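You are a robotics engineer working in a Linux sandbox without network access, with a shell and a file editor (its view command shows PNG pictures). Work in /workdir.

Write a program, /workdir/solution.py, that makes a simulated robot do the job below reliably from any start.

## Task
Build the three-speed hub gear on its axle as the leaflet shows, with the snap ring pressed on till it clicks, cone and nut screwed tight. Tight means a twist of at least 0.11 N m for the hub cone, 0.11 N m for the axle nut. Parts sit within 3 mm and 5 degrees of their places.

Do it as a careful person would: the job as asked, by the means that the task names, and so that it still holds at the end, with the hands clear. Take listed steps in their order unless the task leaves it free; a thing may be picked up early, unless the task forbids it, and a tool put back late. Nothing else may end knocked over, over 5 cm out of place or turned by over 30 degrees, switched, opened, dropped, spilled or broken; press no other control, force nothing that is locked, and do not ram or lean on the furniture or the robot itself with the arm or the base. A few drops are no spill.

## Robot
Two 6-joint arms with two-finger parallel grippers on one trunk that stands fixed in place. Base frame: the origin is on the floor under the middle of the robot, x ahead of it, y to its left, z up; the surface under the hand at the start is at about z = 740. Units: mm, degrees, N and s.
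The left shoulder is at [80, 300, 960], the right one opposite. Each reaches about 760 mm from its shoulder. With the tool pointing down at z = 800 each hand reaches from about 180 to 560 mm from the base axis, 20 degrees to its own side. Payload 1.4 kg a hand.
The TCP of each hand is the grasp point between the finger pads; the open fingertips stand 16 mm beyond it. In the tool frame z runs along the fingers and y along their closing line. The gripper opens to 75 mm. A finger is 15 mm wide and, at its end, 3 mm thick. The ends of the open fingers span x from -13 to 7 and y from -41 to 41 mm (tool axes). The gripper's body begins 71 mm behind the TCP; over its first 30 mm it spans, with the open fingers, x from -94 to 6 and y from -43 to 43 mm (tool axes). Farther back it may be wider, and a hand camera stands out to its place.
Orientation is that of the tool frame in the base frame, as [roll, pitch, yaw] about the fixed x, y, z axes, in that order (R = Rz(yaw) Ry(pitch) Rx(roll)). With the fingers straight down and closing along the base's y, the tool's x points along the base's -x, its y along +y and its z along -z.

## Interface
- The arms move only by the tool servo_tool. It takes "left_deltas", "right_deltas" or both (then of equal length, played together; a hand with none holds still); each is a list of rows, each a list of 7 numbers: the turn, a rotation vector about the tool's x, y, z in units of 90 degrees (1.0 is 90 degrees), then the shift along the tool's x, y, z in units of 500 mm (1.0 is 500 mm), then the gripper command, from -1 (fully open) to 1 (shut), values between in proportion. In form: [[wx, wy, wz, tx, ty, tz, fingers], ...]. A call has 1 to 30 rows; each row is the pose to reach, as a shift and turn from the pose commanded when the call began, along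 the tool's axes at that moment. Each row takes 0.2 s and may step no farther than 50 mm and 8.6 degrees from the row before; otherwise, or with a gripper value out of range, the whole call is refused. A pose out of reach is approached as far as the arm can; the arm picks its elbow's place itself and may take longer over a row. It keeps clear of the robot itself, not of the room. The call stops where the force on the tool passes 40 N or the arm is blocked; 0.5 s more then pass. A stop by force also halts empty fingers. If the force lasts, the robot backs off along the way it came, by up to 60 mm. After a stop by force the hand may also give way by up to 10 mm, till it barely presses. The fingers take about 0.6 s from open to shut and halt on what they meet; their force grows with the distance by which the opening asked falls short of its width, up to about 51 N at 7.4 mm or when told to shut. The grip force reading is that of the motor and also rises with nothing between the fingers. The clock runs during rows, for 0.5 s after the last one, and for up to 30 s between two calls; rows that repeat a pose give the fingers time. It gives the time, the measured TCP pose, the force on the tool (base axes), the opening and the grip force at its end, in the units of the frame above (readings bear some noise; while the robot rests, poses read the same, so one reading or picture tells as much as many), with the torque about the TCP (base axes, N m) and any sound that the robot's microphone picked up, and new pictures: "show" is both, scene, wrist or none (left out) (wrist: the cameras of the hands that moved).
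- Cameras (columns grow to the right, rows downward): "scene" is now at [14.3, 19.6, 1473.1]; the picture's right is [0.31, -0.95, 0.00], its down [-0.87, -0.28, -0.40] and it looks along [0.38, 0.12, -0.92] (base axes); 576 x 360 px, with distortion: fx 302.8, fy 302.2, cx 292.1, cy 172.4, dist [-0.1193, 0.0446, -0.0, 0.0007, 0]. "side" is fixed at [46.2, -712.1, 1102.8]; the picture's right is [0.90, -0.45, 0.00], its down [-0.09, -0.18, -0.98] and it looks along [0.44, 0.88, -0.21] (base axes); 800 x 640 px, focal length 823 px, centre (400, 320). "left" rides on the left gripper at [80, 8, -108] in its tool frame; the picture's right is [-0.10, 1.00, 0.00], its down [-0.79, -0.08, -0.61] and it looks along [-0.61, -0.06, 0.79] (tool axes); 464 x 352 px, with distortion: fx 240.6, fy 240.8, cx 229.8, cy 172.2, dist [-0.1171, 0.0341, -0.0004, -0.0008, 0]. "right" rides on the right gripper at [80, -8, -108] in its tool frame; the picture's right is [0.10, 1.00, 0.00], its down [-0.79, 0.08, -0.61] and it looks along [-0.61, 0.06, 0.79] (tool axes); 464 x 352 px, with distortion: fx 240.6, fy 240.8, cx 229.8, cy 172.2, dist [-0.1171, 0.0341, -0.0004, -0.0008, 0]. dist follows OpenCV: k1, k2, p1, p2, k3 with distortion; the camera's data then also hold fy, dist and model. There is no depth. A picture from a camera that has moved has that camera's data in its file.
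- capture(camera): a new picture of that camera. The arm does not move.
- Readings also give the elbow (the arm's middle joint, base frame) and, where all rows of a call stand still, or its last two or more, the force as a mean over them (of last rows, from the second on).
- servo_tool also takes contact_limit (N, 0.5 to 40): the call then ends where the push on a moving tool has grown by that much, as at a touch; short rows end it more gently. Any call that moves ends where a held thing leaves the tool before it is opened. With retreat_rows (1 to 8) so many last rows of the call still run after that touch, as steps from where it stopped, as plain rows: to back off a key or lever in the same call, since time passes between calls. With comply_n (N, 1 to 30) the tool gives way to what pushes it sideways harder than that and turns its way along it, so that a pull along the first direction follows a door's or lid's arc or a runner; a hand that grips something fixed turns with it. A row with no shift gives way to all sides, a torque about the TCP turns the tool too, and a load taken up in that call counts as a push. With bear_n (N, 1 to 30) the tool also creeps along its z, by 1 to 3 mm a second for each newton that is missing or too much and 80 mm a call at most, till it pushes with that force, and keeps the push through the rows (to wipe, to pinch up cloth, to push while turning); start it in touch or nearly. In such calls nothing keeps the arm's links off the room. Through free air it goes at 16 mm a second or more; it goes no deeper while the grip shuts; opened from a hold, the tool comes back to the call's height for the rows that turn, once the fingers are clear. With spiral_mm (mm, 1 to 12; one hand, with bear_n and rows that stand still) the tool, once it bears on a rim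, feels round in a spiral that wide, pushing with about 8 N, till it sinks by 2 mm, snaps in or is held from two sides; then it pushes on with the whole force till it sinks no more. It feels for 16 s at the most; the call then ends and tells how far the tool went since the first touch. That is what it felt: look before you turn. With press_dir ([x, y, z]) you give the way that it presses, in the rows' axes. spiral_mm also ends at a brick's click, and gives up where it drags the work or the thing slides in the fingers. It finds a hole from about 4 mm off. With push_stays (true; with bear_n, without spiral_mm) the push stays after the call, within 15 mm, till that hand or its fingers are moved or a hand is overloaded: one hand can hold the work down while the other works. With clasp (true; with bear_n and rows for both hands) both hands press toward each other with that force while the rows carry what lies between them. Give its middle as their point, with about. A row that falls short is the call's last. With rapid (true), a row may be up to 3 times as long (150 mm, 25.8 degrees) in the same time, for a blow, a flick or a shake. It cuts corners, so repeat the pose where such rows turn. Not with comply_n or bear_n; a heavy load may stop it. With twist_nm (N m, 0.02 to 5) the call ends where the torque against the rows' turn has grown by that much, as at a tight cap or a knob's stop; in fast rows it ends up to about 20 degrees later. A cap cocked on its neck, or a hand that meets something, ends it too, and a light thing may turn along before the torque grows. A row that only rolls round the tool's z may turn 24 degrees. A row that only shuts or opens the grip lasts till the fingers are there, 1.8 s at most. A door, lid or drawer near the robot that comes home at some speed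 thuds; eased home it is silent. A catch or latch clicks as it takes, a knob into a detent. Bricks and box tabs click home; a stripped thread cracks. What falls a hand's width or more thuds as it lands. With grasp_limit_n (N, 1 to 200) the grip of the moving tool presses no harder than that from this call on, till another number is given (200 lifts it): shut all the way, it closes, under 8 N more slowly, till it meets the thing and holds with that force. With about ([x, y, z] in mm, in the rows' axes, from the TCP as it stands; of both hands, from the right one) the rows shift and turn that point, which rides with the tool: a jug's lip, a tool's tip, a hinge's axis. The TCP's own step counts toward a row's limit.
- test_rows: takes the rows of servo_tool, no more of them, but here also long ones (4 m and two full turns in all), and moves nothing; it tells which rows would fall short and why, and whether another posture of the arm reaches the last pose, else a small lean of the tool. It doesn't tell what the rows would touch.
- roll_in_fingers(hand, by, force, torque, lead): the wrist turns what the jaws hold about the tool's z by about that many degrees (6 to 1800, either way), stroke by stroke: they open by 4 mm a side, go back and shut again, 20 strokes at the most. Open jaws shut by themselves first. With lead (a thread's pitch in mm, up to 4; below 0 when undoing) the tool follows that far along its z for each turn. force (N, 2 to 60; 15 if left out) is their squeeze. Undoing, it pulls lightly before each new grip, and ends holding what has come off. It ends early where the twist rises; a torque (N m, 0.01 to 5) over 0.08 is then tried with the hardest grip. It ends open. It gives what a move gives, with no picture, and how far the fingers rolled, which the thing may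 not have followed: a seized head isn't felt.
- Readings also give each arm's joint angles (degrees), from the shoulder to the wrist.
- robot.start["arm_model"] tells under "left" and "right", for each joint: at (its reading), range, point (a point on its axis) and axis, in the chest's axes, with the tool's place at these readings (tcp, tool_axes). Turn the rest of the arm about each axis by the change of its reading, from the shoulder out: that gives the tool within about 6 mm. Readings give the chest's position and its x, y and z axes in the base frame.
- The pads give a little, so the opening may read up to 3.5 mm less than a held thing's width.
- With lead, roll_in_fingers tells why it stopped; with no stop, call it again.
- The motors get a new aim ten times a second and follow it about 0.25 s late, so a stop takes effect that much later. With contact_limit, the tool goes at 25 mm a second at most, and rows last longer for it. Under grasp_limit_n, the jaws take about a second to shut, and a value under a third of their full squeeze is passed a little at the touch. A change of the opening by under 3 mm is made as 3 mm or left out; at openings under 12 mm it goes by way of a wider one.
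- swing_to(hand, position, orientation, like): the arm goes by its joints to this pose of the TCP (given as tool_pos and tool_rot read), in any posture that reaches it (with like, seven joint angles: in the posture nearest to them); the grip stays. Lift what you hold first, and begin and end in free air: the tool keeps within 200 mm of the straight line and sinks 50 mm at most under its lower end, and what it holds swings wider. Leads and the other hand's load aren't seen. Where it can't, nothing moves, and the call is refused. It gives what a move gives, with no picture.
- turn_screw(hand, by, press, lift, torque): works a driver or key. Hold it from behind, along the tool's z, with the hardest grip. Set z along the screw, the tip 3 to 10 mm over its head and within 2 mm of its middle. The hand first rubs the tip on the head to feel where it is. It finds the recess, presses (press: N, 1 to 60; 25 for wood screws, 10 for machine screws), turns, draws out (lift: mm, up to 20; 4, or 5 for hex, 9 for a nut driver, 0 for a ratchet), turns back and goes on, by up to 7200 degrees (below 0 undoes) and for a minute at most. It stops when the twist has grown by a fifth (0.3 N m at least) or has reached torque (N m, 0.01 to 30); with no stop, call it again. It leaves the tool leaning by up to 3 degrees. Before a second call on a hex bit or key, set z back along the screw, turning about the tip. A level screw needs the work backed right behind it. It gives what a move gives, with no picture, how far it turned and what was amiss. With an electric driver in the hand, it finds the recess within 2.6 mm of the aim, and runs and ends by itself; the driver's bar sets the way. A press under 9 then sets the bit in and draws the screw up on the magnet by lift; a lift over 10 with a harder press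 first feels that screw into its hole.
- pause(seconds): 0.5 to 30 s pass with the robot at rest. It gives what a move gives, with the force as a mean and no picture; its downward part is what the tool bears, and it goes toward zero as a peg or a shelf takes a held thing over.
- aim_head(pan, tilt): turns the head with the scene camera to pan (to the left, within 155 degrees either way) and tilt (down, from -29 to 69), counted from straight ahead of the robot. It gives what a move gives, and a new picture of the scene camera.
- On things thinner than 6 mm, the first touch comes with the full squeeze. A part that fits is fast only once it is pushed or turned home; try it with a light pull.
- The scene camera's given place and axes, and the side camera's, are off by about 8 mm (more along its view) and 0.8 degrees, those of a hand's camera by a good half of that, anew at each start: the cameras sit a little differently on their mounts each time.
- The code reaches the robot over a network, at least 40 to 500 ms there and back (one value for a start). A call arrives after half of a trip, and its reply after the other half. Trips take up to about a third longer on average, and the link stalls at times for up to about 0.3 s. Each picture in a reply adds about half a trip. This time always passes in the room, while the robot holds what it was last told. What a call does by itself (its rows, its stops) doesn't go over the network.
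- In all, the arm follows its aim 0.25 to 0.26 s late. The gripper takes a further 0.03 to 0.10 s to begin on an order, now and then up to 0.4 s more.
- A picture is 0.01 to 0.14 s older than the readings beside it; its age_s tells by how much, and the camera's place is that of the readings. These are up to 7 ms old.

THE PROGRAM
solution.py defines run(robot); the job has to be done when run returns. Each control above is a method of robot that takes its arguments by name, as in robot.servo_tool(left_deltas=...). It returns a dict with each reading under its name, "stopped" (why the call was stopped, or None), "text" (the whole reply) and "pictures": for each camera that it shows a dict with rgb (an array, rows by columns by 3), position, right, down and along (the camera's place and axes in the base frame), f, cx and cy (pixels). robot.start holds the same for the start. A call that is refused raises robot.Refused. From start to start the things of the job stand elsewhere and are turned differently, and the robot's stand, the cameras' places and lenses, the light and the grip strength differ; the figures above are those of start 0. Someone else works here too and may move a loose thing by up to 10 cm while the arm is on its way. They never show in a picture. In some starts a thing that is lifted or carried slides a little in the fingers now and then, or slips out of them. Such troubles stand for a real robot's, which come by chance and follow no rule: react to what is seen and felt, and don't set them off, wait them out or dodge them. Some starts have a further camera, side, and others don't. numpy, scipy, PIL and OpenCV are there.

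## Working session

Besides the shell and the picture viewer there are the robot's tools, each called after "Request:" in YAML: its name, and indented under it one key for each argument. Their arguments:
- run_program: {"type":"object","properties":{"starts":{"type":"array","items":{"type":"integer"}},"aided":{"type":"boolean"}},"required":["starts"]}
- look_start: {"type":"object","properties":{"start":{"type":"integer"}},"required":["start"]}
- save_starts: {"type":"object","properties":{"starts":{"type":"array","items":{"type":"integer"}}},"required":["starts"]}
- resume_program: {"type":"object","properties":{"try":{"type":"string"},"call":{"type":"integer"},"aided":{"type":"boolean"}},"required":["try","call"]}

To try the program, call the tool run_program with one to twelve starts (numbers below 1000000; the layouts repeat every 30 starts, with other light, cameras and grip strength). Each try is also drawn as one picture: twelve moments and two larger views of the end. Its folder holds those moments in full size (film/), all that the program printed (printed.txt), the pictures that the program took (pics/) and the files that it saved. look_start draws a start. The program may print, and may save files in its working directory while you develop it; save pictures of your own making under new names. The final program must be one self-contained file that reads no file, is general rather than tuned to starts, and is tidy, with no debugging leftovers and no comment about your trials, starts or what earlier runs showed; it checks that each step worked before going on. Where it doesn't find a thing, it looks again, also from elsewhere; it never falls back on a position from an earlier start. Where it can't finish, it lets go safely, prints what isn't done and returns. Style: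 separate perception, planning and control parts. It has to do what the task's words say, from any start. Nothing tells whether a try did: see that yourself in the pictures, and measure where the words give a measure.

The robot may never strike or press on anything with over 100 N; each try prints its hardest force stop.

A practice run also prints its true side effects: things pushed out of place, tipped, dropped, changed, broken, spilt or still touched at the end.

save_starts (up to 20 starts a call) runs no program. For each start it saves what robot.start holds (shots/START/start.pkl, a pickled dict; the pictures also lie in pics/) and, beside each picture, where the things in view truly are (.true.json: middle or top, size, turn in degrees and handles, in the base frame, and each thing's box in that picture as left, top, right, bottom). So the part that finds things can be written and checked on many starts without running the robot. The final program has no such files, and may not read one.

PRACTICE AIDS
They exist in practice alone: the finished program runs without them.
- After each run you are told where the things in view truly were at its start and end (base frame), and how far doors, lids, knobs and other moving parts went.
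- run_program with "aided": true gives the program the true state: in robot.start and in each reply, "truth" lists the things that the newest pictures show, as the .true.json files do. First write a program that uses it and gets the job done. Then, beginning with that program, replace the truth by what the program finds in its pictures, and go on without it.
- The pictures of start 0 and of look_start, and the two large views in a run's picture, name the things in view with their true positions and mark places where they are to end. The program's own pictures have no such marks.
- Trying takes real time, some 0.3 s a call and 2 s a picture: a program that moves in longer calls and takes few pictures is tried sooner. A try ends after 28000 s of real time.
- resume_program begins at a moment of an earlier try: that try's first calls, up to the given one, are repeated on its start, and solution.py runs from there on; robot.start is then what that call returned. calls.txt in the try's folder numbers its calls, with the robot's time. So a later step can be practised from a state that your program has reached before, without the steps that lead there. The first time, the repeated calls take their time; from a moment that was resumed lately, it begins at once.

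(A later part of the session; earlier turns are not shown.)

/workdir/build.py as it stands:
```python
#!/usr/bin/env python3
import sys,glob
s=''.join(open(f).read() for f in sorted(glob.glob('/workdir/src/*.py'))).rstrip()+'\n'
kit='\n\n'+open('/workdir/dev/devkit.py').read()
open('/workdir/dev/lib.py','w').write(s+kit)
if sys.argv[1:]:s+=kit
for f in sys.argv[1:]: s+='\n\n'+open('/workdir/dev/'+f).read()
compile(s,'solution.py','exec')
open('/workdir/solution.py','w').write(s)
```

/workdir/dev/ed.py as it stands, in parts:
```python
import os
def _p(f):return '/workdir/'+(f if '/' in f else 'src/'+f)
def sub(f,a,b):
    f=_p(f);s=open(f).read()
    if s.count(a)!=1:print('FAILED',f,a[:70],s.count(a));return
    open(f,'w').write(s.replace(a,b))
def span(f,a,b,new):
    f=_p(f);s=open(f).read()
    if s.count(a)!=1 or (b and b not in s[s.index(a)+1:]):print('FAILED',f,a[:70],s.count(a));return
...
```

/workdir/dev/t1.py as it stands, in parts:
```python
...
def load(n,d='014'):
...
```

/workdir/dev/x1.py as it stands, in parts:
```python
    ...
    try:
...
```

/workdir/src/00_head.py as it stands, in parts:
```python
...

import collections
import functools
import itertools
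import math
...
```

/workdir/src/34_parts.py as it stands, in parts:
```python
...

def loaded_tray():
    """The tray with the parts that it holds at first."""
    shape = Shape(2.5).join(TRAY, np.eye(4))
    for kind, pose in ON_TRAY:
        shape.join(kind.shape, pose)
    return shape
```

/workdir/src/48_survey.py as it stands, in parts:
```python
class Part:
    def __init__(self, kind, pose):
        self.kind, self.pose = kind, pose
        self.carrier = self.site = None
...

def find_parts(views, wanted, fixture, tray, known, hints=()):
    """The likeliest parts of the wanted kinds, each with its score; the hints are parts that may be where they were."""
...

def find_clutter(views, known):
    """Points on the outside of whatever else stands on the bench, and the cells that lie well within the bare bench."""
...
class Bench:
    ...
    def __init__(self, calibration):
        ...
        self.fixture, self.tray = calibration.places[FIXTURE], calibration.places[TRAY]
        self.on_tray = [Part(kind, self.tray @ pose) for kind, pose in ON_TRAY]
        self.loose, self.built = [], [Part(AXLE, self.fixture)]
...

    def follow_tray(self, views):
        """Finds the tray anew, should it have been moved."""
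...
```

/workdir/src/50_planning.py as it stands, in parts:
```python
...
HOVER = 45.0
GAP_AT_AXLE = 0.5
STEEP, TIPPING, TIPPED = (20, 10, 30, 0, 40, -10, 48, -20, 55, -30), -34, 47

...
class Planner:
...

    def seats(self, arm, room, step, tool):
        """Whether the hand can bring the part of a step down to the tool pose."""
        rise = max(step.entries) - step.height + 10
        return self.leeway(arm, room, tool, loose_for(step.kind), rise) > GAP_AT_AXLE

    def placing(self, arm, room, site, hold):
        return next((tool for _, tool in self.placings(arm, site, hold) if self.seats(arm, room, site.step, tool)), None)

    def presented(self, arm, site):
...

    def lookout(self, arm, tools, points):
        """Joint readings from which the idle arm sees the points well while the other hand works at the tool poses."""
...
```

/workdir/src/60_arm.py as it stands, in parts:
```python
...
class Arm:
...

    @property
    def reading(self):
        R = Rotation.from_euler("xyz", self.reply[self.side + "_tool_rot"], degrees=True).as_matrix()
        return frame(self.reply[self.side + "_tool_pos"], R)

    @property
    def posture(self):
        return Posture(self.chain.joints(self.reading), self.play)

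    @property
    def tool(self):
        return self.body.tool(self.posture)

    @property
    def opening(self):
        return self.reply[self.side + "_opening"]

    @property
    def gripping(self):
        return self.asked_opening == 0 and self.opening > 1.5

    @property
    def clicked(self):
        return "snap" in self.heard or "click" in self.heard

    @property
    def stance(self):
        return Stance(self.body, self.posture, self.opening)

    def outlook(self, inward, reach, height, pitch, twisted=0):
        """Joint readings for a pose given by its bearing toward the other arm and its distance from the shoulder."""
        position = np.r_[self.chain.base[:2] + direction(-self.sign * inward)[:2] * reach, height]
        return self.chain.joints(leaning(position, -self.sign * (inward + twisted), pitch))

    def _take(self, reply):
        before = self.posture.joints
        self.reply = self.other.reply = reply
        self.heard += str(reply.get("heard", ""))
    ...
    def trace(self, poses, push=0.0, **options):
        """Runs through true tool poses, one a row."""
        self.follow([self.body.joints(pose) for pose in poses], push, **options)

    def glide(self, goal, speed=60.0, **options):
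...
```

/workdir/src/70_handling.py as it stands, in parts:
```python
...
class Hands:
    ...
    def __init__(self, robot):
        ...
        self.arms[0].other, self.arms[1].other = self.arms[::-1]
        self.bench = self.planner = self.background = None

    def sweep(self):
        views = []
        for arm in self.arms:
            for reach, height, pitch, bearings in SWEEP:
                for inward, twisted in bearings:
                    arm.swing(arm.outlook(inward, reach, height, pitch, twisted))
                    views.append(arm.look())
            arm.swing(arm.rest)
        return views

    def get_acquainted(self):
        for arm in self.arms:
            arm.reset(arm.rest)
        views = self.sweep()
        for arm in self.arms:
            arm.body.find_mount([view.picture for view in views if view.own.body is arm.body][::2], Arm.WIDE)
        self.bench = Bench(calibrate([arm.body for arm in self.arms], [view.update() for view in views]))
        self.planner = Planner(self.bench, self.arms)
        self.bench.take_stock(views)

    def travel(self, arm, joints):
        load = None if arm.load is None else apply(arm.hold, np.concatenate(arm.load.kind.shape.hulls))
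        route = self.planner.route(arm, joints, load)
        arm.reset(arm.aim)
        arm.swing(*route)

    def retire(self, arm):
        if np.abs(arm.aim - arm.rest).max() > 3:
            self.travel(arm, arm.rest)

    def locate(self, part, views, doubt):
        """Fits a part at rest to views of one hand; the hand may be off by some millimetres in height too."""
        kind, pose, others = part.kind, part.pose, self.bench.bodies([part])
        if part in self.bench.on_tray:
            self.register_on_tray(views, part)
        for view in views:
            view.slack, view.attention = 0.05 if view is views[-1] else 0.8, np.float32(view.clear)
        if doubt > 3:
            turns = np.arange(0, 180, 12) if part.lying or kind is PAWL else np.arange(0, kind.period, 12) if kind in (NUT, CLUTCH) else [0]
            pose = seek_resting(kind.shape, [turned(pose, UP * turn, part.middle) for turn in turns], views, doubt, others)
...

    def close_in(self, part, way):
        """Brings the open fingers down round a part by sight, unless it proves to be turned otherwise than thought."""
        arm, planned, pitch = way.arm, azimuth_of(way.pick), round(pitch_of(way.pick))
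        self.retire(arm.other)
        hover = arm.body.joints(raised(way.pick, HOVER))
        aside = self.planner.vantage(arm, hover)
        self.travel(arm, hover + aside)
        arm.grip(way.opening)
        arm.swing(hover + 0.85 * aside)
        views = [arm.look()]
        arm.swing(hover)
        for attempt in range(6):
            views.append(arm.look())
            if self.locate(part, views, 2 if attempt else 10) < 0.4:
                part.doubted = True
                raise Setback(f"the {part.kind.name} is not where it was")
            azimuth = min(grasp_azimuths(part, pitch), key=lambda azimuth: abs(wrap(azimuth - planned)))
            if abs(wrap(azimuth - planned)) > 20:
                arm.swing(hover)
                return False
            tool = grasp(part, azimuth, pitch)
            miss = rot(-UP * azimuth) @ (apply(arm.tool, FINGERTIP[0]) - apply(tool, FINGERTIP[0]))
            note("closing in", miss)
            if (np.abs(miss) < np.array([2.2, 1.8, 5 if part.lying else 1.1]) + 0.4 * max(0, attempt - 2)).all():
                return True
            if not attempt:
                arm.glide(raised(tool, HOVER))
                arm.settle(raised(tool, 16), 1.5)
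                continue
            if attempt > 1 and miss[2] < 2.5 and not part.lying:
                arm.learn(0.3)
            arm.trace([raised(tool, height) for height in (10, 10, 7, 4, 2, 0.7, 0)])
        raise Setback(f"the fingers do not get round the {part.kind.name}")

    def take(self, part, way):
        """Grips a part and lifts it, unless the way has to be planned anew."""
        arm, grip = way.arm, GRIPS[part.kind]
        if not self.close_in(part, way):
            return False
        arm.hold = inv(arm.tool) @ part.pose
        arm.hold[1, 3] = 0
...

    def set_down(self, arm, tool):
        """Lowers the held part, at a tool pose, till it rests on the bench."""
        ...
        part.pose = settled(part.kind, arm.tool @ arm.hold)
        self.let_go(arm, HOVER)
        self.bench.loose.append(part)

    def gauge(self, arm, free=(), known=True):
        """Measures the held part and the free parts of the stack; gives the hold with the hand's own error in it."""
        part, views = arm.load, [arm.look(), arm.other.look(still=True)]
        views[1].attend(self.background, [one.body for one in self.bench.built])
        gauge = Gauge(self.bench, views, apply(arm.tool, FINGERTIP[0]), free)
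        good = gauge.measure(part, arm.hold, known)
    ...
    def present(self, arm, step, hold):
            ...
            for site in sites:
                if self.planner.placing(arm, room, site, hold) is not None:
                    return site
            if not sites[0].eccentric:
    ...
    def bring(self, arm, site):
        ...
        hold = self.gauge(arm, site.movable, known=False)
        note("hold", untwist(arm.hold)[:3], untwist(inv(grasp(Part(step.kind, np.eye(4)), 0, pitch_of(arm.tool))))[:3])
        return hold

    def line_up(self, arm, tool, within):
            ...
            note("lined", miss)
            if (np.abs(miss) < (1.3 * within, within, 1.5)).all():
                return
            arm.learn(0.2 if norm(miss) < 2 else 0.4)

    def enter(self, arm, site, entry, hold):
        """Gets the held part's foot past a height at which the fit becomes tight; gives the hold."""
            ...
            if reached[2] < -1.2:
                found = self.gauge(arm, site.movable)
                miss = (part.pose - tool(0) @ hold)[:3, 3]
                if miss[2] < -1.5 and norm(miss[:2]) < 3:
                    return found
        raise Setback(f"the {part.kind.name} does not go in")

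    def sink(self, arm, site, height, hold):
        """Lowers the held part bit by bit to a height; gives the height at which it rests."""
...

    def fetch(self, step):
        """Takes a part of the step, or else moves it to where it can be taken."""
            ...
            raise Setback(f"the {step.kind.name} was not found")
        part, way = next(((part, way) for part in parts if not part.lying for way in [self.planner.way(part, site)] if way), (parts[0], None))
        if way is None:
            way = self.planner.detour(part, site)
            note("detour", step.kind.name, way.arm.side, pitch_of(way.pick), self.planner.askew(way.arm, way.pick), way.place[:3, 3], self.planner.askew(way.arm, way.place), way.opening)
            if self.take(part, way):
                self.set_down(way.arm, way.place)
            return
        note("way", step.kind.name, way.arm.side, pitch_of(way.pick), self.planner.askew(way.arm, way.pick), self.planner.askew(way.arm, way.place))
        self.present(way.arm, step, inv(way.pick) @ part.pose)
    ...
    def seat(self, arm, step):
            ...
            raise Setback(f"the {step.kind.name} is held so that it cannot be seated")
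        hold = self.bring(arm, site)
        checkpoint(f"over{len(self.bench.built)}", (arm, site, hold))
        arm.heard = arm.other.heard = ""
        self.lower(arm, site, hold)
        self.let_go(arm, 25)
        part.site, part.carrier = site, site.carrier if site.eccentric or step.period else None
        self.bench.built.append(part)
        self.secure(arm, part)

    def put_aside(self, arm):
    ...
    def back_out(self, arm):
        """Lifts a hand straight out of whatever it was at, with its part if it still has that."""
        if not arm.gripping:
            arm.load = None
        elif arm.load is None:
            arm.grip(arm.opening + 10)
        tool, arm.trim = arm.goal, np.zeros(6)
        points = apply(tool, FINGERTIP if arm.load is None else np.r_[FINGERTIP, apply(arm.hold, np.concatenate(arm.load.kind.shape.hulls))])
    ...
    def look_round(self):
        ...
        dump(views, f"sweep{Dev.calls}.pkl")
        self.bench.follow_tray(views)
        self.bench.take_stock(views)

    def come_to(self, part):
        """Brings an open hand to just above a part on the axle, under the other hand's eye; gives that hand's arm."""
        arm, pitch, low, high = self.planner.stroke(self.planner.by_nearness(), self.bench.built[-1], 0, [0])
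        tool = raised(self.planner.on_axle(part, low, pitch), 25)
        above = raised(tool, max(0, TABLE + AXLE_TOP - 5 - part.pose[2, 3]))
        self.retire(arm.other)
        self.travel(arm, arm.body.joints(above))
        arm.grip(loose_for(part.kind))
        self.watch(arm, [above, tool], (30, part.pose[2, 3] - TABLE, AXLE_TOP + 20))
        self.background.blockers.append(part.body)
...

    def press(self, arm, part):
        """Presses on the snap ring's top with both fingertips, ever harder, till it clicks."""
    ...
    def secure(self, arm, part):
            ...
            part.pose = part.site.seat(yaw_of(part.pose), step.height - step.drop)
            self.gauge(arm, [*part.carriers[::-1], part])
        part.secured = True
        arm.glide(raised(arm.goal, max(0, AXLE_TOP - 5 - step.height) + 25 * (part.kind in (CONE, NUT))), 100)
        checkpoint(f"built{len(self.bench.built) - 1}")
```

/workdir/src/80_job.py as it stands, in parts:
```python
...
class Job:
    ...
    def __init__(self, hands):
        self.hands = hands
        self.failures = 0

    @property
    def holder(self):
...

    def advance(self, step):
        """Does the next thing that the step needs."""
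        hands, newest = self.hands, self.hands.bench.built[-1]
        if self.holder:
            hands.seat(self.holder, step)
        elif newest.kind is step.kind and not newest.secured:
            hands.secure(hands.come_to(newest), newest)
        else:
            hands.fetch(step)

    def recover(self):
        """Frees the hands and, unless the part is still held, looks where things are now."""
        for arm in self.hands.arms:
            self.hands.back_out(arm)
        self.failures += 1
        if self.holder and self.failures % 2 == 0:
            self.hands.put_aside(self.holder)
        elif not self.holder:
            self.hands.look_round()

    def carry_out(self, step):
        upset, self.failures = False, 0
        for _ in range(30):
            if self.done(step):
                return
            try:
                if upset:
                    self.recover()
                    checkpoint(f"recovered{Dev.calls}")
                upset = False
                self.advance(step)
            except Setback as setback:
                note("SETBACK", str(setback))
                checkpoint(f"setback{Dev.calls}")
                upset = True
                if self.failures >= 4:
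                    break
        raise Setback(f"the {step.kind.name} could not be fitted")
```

```bash
cd /workdir/dev; cat > /tmp/e.py <<'E'
from ed import *
f='36_leaflet.py'
span(f,'''    def __init__(self, kind, pose):
        self.kind, self.pose = kind, pose''','''    @property
    def middle''','''    """A part on the bench. While it is on the tray, home is its pose there; doubts counts how often it was missed."""

    def __init__(self, kind, pose, home=None):
        self.kind, self.pose, self.home = kind, pose, home
        self.carrier = self.site = None
        self.doubts, self.doubted, self.secured = 0, False, False

''')
f='34_parts.py'
span(f,'def loaded_tray','@@END@@','') if False else None
sub(f,'''def loaded_tray():
    """The tray with the parts that it holds at first."""
    shape = Shape(2.5).join(TRAY, np.eye(4))
    for kind, pose in ON_TRAY:
''','''def loaded_tray(contents=ON_TRAY, spacing=2.5):
    """The tray with the parts that it holds."""
    shape = Shape(spacing).join(TRAY, np.eye(4))
    for kind, pose in contents:
''')
f='48_survey.py'
span(f,'def find_parts(','def find_clutter','''def find_parts(views, wanted, fixture, tray, known, missed=()):
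    """The likeliest parts of the wanted kinds, each with its score; those missed only once may yet be where they were."""
    backdrops = [Backdrop(view, fixture, tray, known) for view in views]
    patches = [(one.view, patch) for one in backdrops for patch in one.patches()]
    guesses = [identify(kind, spot, backdrops) for kind in wanted
               for spot in spots(kind, patches, fixture, tray) if within_reach(spot)]
    guesses = [(score * np.interp(norm((part.pose - fixture)[:2, 3]), (460, 560), (1, 0.3)), part) for score, part in guesses if part]
    guesses += [(0.1, part) for part in missed if part.doubts < 2]
    chosen = []
    for score, part in sorted(guesses, key=lambda guess: -guess[0]):
        if (score > 0.08 and sum(other.kind is part.kind for _, other in chosen) < wanted[part.kind] and
                all(norm((part.middle - other.middle)[:2]) > 0.7 * (part.kind.radius + other.kind.radius) for _, other in chosen)):
            chosen.append((score, part))
    return chosen


''')
sub(f,"self.on_tray = [Part(kind, self.tray @ pose) for kind, pose in ON_TRAY]","self.on_tray = [Part(kind, self.tray @ pose, pose) for kind, pose in ON_TRAY]")
s=open('../src/'+f).read();i=s.index('    def follow_tray')
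open('../src/'+f,'w').write(s[:i]+'''    @property
    def missing(self):
        """The parts of which it is not known where they are."""
        return PARTS_LIST - collections.Counter(part.kind for part in self.on_tray + self.loose + self.built if not part.doubted)

    def tray_shape(self, spacing):
        return loaded_tray([(part.kind, part.home) for part in self.on_tray], spacing)

    def follow_tray(self, views):
        """Finds the tray anew, should it have been moved."""
        tray = find_tray(views, self.tray_shape(2.5))
        if norm(untwist(inv(self.tray) @ tray) * (1, 1, 1, 0, 0, 2)) > 6:
            self.tray = tray
            for part in self.on_tray:
                part.doubted = False
        for part in self.on_tray:
            part.pose = self.tray @ part.home

    def take_stock(self, views):
        """Finds the missing parts, and the clutter."""
        wanted, missed = self.missing, [part for part in self.on_tray + self.loose if part.doubted]
        self.on_tray, self.loose = ([part for part in parts if not part.doubted] for parts in (self.on_tray, self.loose))
        known = [part.body for part in self.on_tray + self.loose + self.built[1:]]
        for score, part in find_parts(views, wanted, self.fixture, self.tray, known, missed):
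            note("stock", part.kind.name, score, part.middle, part.lying, yaw_of(part.pose), part in missed)
            for one in missed:
                if one.kind is part.kind and one.lying == part.lying and norm(one.middle - part.middle) < 8:
                    part = one if one.home is not None else part
            part.doubts, part.doubted = part.doubts + part.doubted, False
            (self.loose if part.home is None else self.on_tray).append(part)
        self.find_clutter(views)

    def find_clutter(self, views):
        self.clutter, self.bare = find_clutter(views, self.bodies())


''')
sub(f,"guesses += [(0.1, part) for part in missed if part.doubts < 2]","guesses += [(0.1, part) for part in missed if part.doubts < 1]")
sub('36_leaflet.py','doubts counts how often it was missed','doubts counts how often it was missed before')

f='60_arm.py'
sub(f,'''        self.follow([self.body.joints(pose) for pose in poses], push, **options)
''','''        path = [self.body.joints(pose) for pose in poses]
        if path[-1][2] < 6 or self.chain.margin(path[-1]) < 0:
            raise Setback(f"the {self.side} arm does not reach")
        self.follow(path, push, **options)
''')

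f='50_planning.py'
sub(f,'''    def lookout(self''','''    def close_ups(self, arm):
        """Tool poses like those of the work, from which a hand sees the fixture or the tray."""
        room, fixture, tray = self.room(), self.bench.axle + 120 * UP, apply(self.bench.tray, (-30, 20, 95))
        for target, short, pitch, askew in ((tray, 40, 24, 0), (tray, 40, 44, 0), (fixture, 80, 45, -35), (fixture, 80, 25, -35),
                                            (fixture, 80, 25, 0), (fixture, 80, 45, 0), (fixture, 80, 45, 35), (fixture, 80, 25, 35)):
            azimuth = heading(target - arm.chain.base) + askew * -arm.sign
            tools = (leaning(target - direction(azimuth) * (short + back) + UP * rise, azimuth, pitch) for rise in (0, 30) for back in (0, 30, 60))
            yield from itertools.islice((tool for tool in tools if self.reaches(arm, tool, 8) and room.clearance(tool, arm.WIDE) > 25), 1)

    def lookout(self''')
sub(f,'''    def seats(self, arm, room, step, tool):
        """Whether the hand can bring the part of a step down to the tool pose."""
        rise = max(step.entries) - step.height + 10
        return self.leeway(arm, room, tool, loose_for(step.kind), rise) > GAP_AT_AXLE

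    def placing(self, arm, room, site, hold):
        return next((tool for _, tool in self.placings(arm, site, hold) if self.seats(arm, room, site.step, tool)), None)
''','''    def seats(self, arm, room, step, tool, gap=GAP_AT_AXLE):
        """Whether the hand can bring the part of a step down to the tool pose."""
        rise = max(step.entries) - step.height + 10
        return self.leeway(arm, room, tool, loose_for(step.kind), rise) > gap

    def placing(self, arm, room, site, hold, gaps=(GAP_AT_AXLE, GRAZING)):
        tools = [tool for _, tool in self.placings(arm, site, hold)]
        return next((tool for gap in gaps for tool in tools if self.seats(arm, room, site.step, tool, gap)), None)
''')
sub(f,"GAP_AT_AXLE = 0.5\n","GAP_AT_AXLE, GRAZING = 0.5, -1.0\n")

f='70_handling.py'
span(f,'    def sweep(self):','    def travel(','''    def sweep(self):
        """Views of the whole bench; each sweep looks from other places than the one before."""
        views, (aside, out) = [], ((0, 0), (-11, 25), (7, -25))[self.sweeps % 3]
        self.sweeps += 1
        for arm in self.arms:
            for reach, height, pitch, bearings in SWEEP:
                for inward, twisted in bearings:
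                    arm.swing(arm.outlook(inward + aside, reach + out, height, pitch + out / 5, twisted))
                    views.append(arm.look())
            arm.swing(arm.rest)
        return views

    def close_ups(self):
        views = []
        for arm in self.arms:
            for tool in self.planner.close_ups(arm):
                with contextlib.suppress(Setback):
                    self.travel(arm, arm.body.joints(tool))
                    views.append(arm.look())
            self.retire(arm)
        return views

    def get_acquainted(self):
        """Finds the fixture, the tray and the parts, and learns the arms' errors on the way."""
        for arm in self.arms:
            arm.reset(arm.rest)
        views = self.sweep()
        for arm in self.arms:
            arm.body.find_mount([view.picture for view in views if view.own.body is arm.body][::2], Arm.WIDE)
        calibration = calibrate([arm.body for arm in self.arms], [view.update() for view in views])
        self.planner = Planner(Bench(calibration), self.arms)
        self.planner.bench.find_clutter(views)
        close = self.close_ups()
        dump((views, close, calibration), "survey.pkl")
        refine(calibration, close)
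        self.planner.bench = self.bench = Bench(calibration)
        self.bench.take_stock([view.update() for view in views])

''')
sub(f,"self.bench = self.planner = self.background = None\n","self.bench = self.planner = self.background = None\n        self.sweeps = 0\n")
sub('00_head.py',"import collections\n","import collections\nimport contextlib\n")
span(f,'    def locate(self','    def set_down(','''    def close_in(self, part, way):
        """Brings the open fingers down round a part by sight, unless it proves to be turned otherwise than thought."""
        arm, planned, pitch = way.arm, azimuth_of(way.pick), round(pitch_of(way.pick))
        self.retire(arm.other)
        hover = arm.body.joints(raised(way.pick, HOVER))
        aside = self.planner.vantage(arm, hover)
        self.travel(arm, hover + aside)
        arm.grip(way.opening)
        arm.swing(hover + 0.85 * aside)
        approach = Approach(self.bench, part, arm.look())
        arm.swing(hover)
        for attempt in range(6):
            if approach.locate(arm.look()) < 0.4:
                raise Setback(f"the {part.kind.name} is not where it was")
            azimuth = min(grasp_azimuths(part, pitch, way.anyhow), key=lambda azimuth: abs(wrap(azimuth - planned)))
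            tool = grasp(part, azimuth, pitch)
            if not attempt and (abs(wrap(azimuth - planned)) > 20 or not self.planner.reaches(arm, tool, 1)):
                return False
            miss = rot(-UP * azimuth) @ (apply(arm.tool, FINGERTIP[0]) - apply(tool, FINGERTIP[0]))
            note("closing in", miss)
            if (np.abs(miss) < np.array([2.2, 1.8, 5 if part.lying else 1.1]) + 0.4 * max(0, attempt - 2)).all():
                return True
            if not attempt:
                arm.glide(raised(tool, HOVER))
                arm.settle(raised(tool, 16), 1.5)
                continue
            if attempt > 1 and miss[2] < 2.5 and not part.lying:
                arm.learn(0.3)
            arm.trace([raised(tool, height) for height in (10, 10, 7, 4, 2, 0.7, 0)])
        raise Setback(f"the fingers do not get round the {part.kind.name}")

    def take(self, part, way):
        """Grips a part and lifts it, unless the way has to be planned anew."""
        arm, part.doubted = way.arm, True
        if not self.close_in(part, way):
            part.doubted = False
            return False
        self.grip(arm, part, arm.tool)
        (self.bench.loose if part.home is None else self.bench.on_tray).remove(part)
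        part.home, part.doubted, part.doubts = None, False, 0
        arm.glide(raised(arm.goal, HOVER))
        arm.learn(0.5)
        return True

    @staticmethod
    def grip(arm, part, tool):
        """Shuts the fingers, which are at the tool pose, on a part."""
        arm.hold = hold_of(part, tool)
        arm.grip(0, grasp_limit_n=14 if part.lying else GRIPS[part.kind].force)
        note("gripped", arm.opening, width_in(part.kind, arm.hold))
        if not -3.6 < arm.opening - width_in(part.kind, arm.hold) < 2.5:
            raise Setback(f"the fingers missed the {part.kind.name}")
        arm.load = part

''')
sub(f,'''    def gauge(self, arm, free=(), known=True):
        """Measures the held part and the free parts of the stack; gives the hold with the hand's own error in it."""
        part, views = arm.load, [arm.look(), arm.other.look(still=True)]
        views[1].attend(self.background, [one.body for one in self.bench.built])
''','''    def views(self, arm):
        """A view by the working hand and one by the watching hand."""
        views = [arm.look(), arm.other.look(still=True)]
        views[1].attend(self.background, [one.body for one in self.bench.built])
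        return views

    def gauge(self, arm, free=(), known=True):
        """Measures the held part and the free parts of the stack; gives the hold with the hand's own error in it."""
        part, views = arm.load, self.views(arm)
''')
sub(f,"if self.planner.placing(arm, room, site, hold) is not None:\n                    return site","if self.planner.placing(arm, room, site, hold, [GAP_AT_AXLE]) is not None:\n                    return site")
sub(f,'''        note("hold", untwist(arm.hold)[:3], untwist(inv(grasp(Part(step.kind, np.eye(4)), 0, pitch_of(arm.tool))))[:3])
''','''        note("hold", untwist(arm.hold)[:3], untwist(inv(grasp(Part(step.kind, upright(UP * 900)), 0, pitch_of(arm.tool))) @ upright(UP * 900))[:3])
        if not self.planner.seats(arm, self.planner.room(), step, site.seat(yaw_of(arm.load.pose)) @ inv(arm.hold), GRAZING):
            raise Setback(f"the {step.kind.name} has shifted in the fingers")
''')
sub(f,'''            if (np.abs(miss) < (1.3 * within, within, 1.5)).all():
                return
''','''            if (np.abs(miss) < (1.3 * within, within, 1.5)).all():
                return
            if norm(miss) > 8:
                raise Setback(f"the {arm.side} hand is held up")
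''')
sub(f,'''                found = self.gauge(arm, site.movable)
                miss''','''                try:
                    found = self.gauge(arm, site.movable)
                except Setback:
                    if reached[2] < -3:
                        return hold
                    raise
                miss''')
sub(f,'''        hold = self.bring(arm, site)
        checkpoint''','''        part.site = site
        hold = self.bring(arm, site)
        checkpoint''')
sub(f,'''        self.let_go(arm, 25)
        part.site, part.carrier = site, site.carrier if site.eccentric or step.period else None
        self.bench.built.append(part)
        self.secure(arm, part)
''','''        self.bench.build_in(part)
        self.let_go(arm, 25)
        self.secure(arm, part)
''')
sub('48_survey.py','''    @property
    def missing''','''    def build_in(self, part):
        site = part.site
        part.carrier = site.carrier if site.eccentric or site.step.period else None
        self.built.append(part)

    @property
    def missing''')
sub(f,'''        if not arm.gripping:
            arm.load = None
        elif arm.load is None:
            arm.grip(arm.opening + 10)
''','''        part, arm.load = arm.load, arm.load if arm.gripping else None
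        if part is None and arm.gripping:
            arm.grip(arm.opening + 10)
        elif part and not arm.load and part.site and part not in self.bench.built:
            if norm((arm.tool @ arm.hold - part.site.seat())[:2, 3]) < 8:
                part.pose = part.site.seat(yaw_of(part.pose))
                self.bench.build_in(part)
''')
sub(f,'''        self.bench.follow_tray(views)
''','''        with contextlib.suppress(Setback):
            self.bench.follow_tray(views)
''')
sub(f,'''    def press(self, arm, part):''','''    def revisit(self, part):
        """Looks again for a part that was left on the stack, and takes hold of it if it sticks above its seat."""
        site, step, seen = part.site, part.site.step, []
        heights = [*np.linspace(step.height - step.drop, step.height, step.drop > 2 and 3 or 1), *(one for one in step.entries if one < AXLE_TOP)]
        part.pose = site.seat(yaw_of(part.pose), max(heights))
        arm = self.come_to(part)
        views = self.views(arm)
        for height in heights:
            part.pose = site.seat(yaw_of(part.pose), height)
            gauge = Gauge(self.bench, views, apply(arm.tool, FINGERTIP[0]), [part])
            gauge.measure(None, None, False)
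            seen.append((gauge.riders[part].score, part.pose, inv(arm.tool) @ gauge.tool))
        score, part.pose, error = max(seen, key=lambda one: one[0])
        note("revisit", part, views, score, None, np.array([one[0] for one in seen]))
        if score < 0.4:
            self.bench.built.remove(part)
            raise Setback(f"the {part.kind.name} is not on the axle")
        if part.kind in (CONE, NUT, SNAP_RING) and part.pose[2, 3] - TABLE < step.height + 3 or part.seated:
            return self.secure(arm, part)
        tool = grasp(part, azimuth_of(arm.goal), pitch_of(arm.goal)) @ inv(error)
        self.line_up(arm, tool, 1)
        arm.trace([raised(tool, 1), tool])
        self.grip(arm, part, arm.tool @ error)
        self.bench.built.remove(part)
        self.back_out(arm)

    def press(self, arm, part):''')
sub(f,'''            self.gauge(arm, [*part.carriers[::-1], part])
        part.secured = True
''','''            self.gauge(arm, [*part.carriers[::-1], part])
            if not part.seated:
                raise Setback(f"the {part.kind.name} does not sit right")
        part.secured = True
''')
sub('36_leaflet.py','''    @property
    def lying(self):''','''    @property
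    def seated(self):
        step = self.site.step
        return abs(self.pose[2, 3] - TABLE - step.height + step.drop) < 1.6 and tilt_of(self.pose) < 4.5

    @property
    def lying(self):''')
sub(f,'''        if way is None:
            way = self.planner.detour(part, site)
            note("detour", step.kind.name, way.arm.side, pitch_of(way.pick), self.planner.askew(way.arm, way.pick), way.place[:3, 3], self.planner.askew(way.arm, way.place), way.opening)
            if self.take(part, way):
                self.set_down(way.arm, way.place)
            return
''','''        if way is None:
            return self.shift(part, site)
''')
sub(f,'''    def fetch(self, step):''','''    def shift(self, part, site=None):
        """Moves a part to a bare spot from which it is easier to take."""
        way = self.planner.detour(part, site)
        note("detour", part.kind.name, way.arm.side, pitch_of(way.pick), self.planner.askew(way.arm, way.pick), way.place[:3, 3], self.planner.askew(way.arm, way.place), way.opening)
        if self.take(part, way):
            self.set_down(way.arm, way.place)

    def fetch(self, step):''')
sub(f,'''        part, way = next(((part, way) for part in parts''','''        endangered = self.planner.endangered() if step.kind in (CAGE, GEAR_RING) and step.kind not in self.cleared else None
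        if endangered:
            return self.shift(endangered)
        part, way = next(((part, way) for part in parts''') if False else None

f='49_gauging.py'
s=open('../src/'+f).read()
open('../src/'+f,'w').write(s+'''class Approach:
    """Follows a part at rest through the views of a hand that closes in on it; the hand may be off by some millimetres."""

    def __init__(self, bench, part, view):
        self.bench, self.part, self.level = bench, part, part.pose[2, 3]
        self.views, self.trays = [], []
        self.add(view)

    def add(self, view):
        """Takes in a view. Over the tray, the earlier views are moved so that they see the tray where this one does."""
        for earlier in self.views:
            earlier.slack = 0.8
        view.attention = np.float32(view.clear)
        if self.part.home is not None:
            shape, guess = self.bench.tray_shape(1.5), (self.trays or [self.bench.tray])[-1]
            tray = max((sight(view, shape, guess, doubt) for doubt in (3, 8)[:1 if self.trays else 2]), key=lambda found: found.score).pose
            for earlier in self.views:
                earlier.pose, earlier.slack = tray @ inv(guess) @ earlier.pose, 0.8
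            self.trays.append(tray)
        view.slack = 0.05
        self.views.append(view)

    def guesses(self):
        """Poses to start from, how far off they may be, and the bodies that may hide the part."""
        part, kind, others = self.part, self.part.kind, self.bench.bodies([self.part])
        if self.trays:
            rest = [(one.kind.shape, self.trays[-1] @ one.home) for one in self.bench.on_tray if one is not part]
            return [self.trays[-1] @ part.home], (1, 1, 0.7), [(TRAY, self.trays[-1]), *rest]
        pose = shifted(part.pose, self.views[-1].on_level(self.views[-1].project(part.middle), part.middle[2] + self.level - part.pose[2, 3])[0] - part.middle)
        if len(self.views) > 2:
            return [pose], (2, 2, 1.5), others
        turns = np.arange(0, 180, 12) if part.lying or kind is PAWL else np.arange(0, kind.period, 12) if kind in (NUT, CLUTCH) else [0]
        pose = seek_resting(kind.shape, [turned(pose, UP * turn, part.middle) for turn in turns], self.views, 10, others)
        return [pose] + [turned(pose, UP * 180, apply(pose, UP * kind.height / 2))] * (part.lying and kind is PAWL), (10, 10, 1.5), others

    def locate(self, view):
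        """Fits the part to the views so far; gives the score."""
        self.add(view)
        part, (poses, doubt, others) = self.part, self.guesses()
        fits = [fit(part.kind.shape, pose, spread(doubt, (0.4, 0.4, 8), pose), self.views, others, (4, 3, 2, 2)) for pose in poses]
        found = max(fits, key=lambda found: found.score)
        if found.score > 0.4:
            part.pose = by_marks(part.kind, found.pose, self.views[:2], others)[0] if part.kind.marks else found.pose
        note("locate", part, self.views, found.score, found.pose, np.array([one.score for one in fits]))
        return found.score


''')
f='47_finding.py'
s=open('../src/'+f).read()
open('../src/'+f,'w').write(s+'''def refine(calibration, views):
    """Adds views from close by to the calibration."""
    for view in views:
        view.attention = np.float32(view.clear)
    for landmark, shape, least in (FIXTURE, FIXTURE, 0.55), (TRAY, loaded_tray(), 0.5):
        before = list(calibration.sightings)
        for doubts in (10, 5), (3,):
            calibration.sightings = list(before)
            calibrate_on(calibration, views, landmark, shape, doubts, least)


''')
f='80_job.py'
span(f,'    def advance(self','@@@','') if False else None
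s=open('../src/'+f).read();i=s.index('    def advance(self')
open('../src/'+f,'w').write(s[:i]+'''    def advance(self, step):
        """Does the next thing that the step needs."""
        hands, newest = self.hands, self.hands.bench.built[-1]
        if self.holder and self.holder.load.kind is not step.kind:
            hands.put_aside(self.holder)
        elif self.holder:
            hands.seat(self.holder, step)
        elif newest.kind is step.kind and not newest.secured:
            hands.revisit(newest)
        elif step is LEAFLET[0] and self.shifts < 4 and (part := hands.planner.endangered()):
            self.shifts += 1
            hands.shift(part)
        else:
            hands.fetch(step)

    def recover(self):
        """Frees the hands; sets down a part that keeps failing, and looks for those that are missing."""
        for arm in self.hands.arms:
            self.hands.back_out(arm)
        if self.holder:
            if self.failures % 2 == 0:
                self.hands.put_aside(self.holder)
        elif self.hands.bench.missing or self.failures % 3 == 0:
            self.hands.look_round()

    def carry_out(self, step):
        upset, fitted = False, -1
        for _ in range(60):
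            if self.done(step):
                return
            if fitted < (secured := sum(part.secured for part in self.hands.bench.built)):
                fitted, self.failures = secured, 0
            try:
                if upset:
                    self.recover()
                    checkpoint(f"recovered{Dev.calls}")
                upset = False
                self.advance(step)
            except Setback as setback:
                note("SETBACK", str(setback))
                checkpoint(f"setback{Dev.calls}")
                upset, self.failures = True, self.failures + 1
                if self.failures > 7:
                    break
        raise Setback(f"the {step.kind.name} could not be fitted")
''')
sub(f,"        self.failures = 0\n\n","        self.failures = self.shifts = 0\n\n")
E
PYTHONPATH=. python /tmp/e.py; cd ..; ./build.py x1.py; cat /tmp/o1; python -m pyflakes solution.py 2>&1 | head
```

```text
FAILED /workdir/src/36_leaflet.py     def __init__(self, kind, pose):
        self.kind, self.pose = kin 0
FAILED /workdir/src/36_leaflet.py doubts counts how often it was missed 0
FAILED /workdir/src/36_leaflet.py     @property
    def lying(self): 0
11 [459.  81.] ['pinion:69'] ['e:ring', 'd:pawl', 'd:pawl'] 10
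12 [409. 130.] ['pinion:61'] ['d:pinion'] 10
13 [409. -20.] ['pawl:63'] ['d:pawl', 'd:pawl'] 8
14 [458. 130.] [] [] 5
15 [509.  80.] [] ['d:pawl'] 6
16 [458. -19.] [] [] 6
17 [459.  79.] [] [] 5
18 [408.  81.] [] [] 5
19 [459. -71.] ['pinion:50'] ['d:pinion', 'd:pawl', 'd:pawl'] 16
20 [459. 129.] [] ['d:pawl'] 5
21 [457. 181.] ['pinion:48', 'clutch:46'] ['d:pinion', 'd:clutch', 'd:pawl'] 16
22 [409.  80.] [] ['d:pawl'] 5
python3.13: No module named pyflakes
```

```bash
cd /workdir/dev; cat > /tmp/e.py <<'E'
from ed import *
f='48_survey.py'
span(f,'''    def __init__(self, kind, pose):
        self.kind, self.pose = kind, pose''','''    @property
    def middle''','''    """A part on the bench. While it is on the tray, home is its pose there; doubts counts how often it was missed before."""

    def __init__(self, kind, pose, home=None):
        self.kind, self.pose, self.home = kind, pose, home
        self.carrier = self.site = None
        self.doubts, self.doubted, self.secured = 0, False, False

''')
sub(f,'''    @property
    def lying(self):''','''    @property
    def seated(self):
        step = self.site.step
        return abs(self.pose[2, 3] - TABLE - step.height + step.drop) < 1.6 and tilt_of(self.pose) < 4.5

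    @property
    def lying(self):''')
f='70_handling.py'
sub(f,'''            if approach.locate(arm.look()) < 0.4:
''','''            if approach.locate(arm.look()) < 0.4:
                part.doubted = True
''')
sub(f,'''        arm, part.doubted = way.arm, True
        if not self.close_in(part, way):
            part.doubted = False
''','''        arm = way.arm
        if not self.close_in(part, way):
''')
sub(f,"part.home, part.doubted, part.doubts = None, False, 0","part.home, part.site, part.doubts = None, None, 0")
E
PYTHONPATH=. python /tmp/e.py; cd ..; ./build.py x1.py; cat > dev/lint.py <<'E'
import ast,builtins,sys
src=open(sys.argv[1]).read();t=ast.parse(src)
defined=set(dir(builtins))
for n in ast.walk(t):
    if isinstance(n,(ast.FunctionDef,ast.ClassDef)):defined.add(n.name)
    elif isinstance(n,ast.Name) and isinstance(n.ctx,ast.Store):defined.add(n.id)
    elif isinstance(n,ast.arg):defined.add(n.arg)
    elif isinstance(n,ast.alias):defined.add((n.asname or n.name).split('.')[0])
    elif isinstance(n,ast.ExceptHandler) and n.name:defined.add(n.name)
used={n.id for n in ast.walk(t) if isinstance(n,ast.Name) and isinstance(n.ctx,ast.Load)}
attrs={n.attr for n in ast.walk(t) if isinstance(n,ast.Attribute)}
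print('undefined',used-defined)
print('unused',[n.name for n in ast.walk(t) if isinstance(n,(ast.FunctionDef,ast.ClassDef)) and n.name not in used|attrs and not n.name.startswith('__')])
import re
print('self-calls',sorted({m for m in re.findall(r'(?:self|hands|bench|planner|arm)\.([a-z_]+)\(',src)}-defined))
E
python dev/lint.py solution.py; grep -n "def set_down" -A18 src/70_handling.py | head -5; grep -n "def let_go" -A8 src/70_handling.py
```

```text
undefined set()
unused ['persistent_id', 'reducer_override', 'persistent_load']
self-calls []
132:    def set_down(self, arm, tool):
133-        """Lowers the held part, at a tool pose, till it rests on the bench."""
134-        part = arm.load
135-        tool = raised(tool, TABLE - apply(tool @ arm.hold, np.concatenate(part.kind.shape.hulls))[:, 2].min())
136-        self.retire(arm.other)
302:    def let_go(self, arm, rise):
303-        arm.trim = np.zeros(6)
304-        arm.trace([arm.tool] * 2)
305-        arm.grip(loose_for(arm.load.kind))
306-        arm.load = None
307-        arm.glide(raised(arm.goal, rise), 40)
308-
309-    def shift(self, part, site=None):
310-        """Moves a part to a bare spot from which it is easier to take."""
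```

```bash
cd /workdir/dev; cat > /tmp/e.py <<'E'
from ed import *
f='70_handling.py'
span(f,'    def let_go(self','    def shift(','''    @staticmethod
    def let_go(arm):
        arm.trim = np.zeros(6)
        arm.trace([arm.tool] * 2)
        arm.grip(loose_for(arm.load.kind))
        arm.load = None

''')
sub(f,'''        self.let_go(arm, HOVER)
        self.bench.loose.append(part)
''','''        self.let_go(arm)
        self.bench.loose.append(part)
        arm.glide(raised(arm.goal, HOVER), 40)
''')
sub(f,'''        self.bench.build_in(part)
        self.let_go(arm, 25)
''','''        self.let_go(arm)
        self.bench.build_in(part)
        arm.glide(raised(arm.goal, 25), 40)
''')
sub(f,'''        arm, pitch, low, high = self.planner.stroke(self.planner.by_nearness(), self.bench.built[-1], 0, [0])
        tool = raised(self.planner.on_axle(part, low, pitch), 25)
''','''        way = next(self.planner.safe_picks(part, pitches_for(part.kind), self.planner.room([part])), None)
        if way is None:
            raise Setback(f"no hand reaches the {part.kind.name}")
        arm, tool = way.arm, raised(way.pick, 25)
''')
sub(f,'''        arm.grip(loose_for(part.kind))
        self.watch(arm, [above, tool]''','''        arm.grip(way.opening)
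        self.watch(arm, [above, tool]''')
sub(f,'''heights = [*np.linspace(step.height - step.drop, step.height, step.drop > 2 and 3 or 1), *''','''heights = [*np.arange(step.height - step.drop, step.height + 0.1, 2), *''')
sub(f," and part.site and part not in self.bench.built:"," and part.site:")
E
PYTHONPATH=. python /tmp/e.py; cd ..; ./build.py x1.py; python dev/lint.py solution.py; cat /tmp/o1 | tail -7
```

```text
undefined set()
unused ['persistent_id', 'reducer_override', 'persistent_load']
self-calls []
21 [457. 181.] ['pinion:48', 'clutch:46'] ['d:pinion', 'd:clutch', 'd:pawl'] 16
22 [409.  80.] [] ['d:pawl'] 5
23 [509. -20.] [] [] 5
24 [459.  81.] ['driver:69'] ['d:pawl'] 6
25 [458.  79.] [] ['d:pawl'] 5
26 [ 458. -121.] ['pawl:46'] ['FAIL:pawl[ 498. -144.]'] 7
27 [408.  80.] ['ring:63'] ['d:pinion', 'd:pawl'] 9
```

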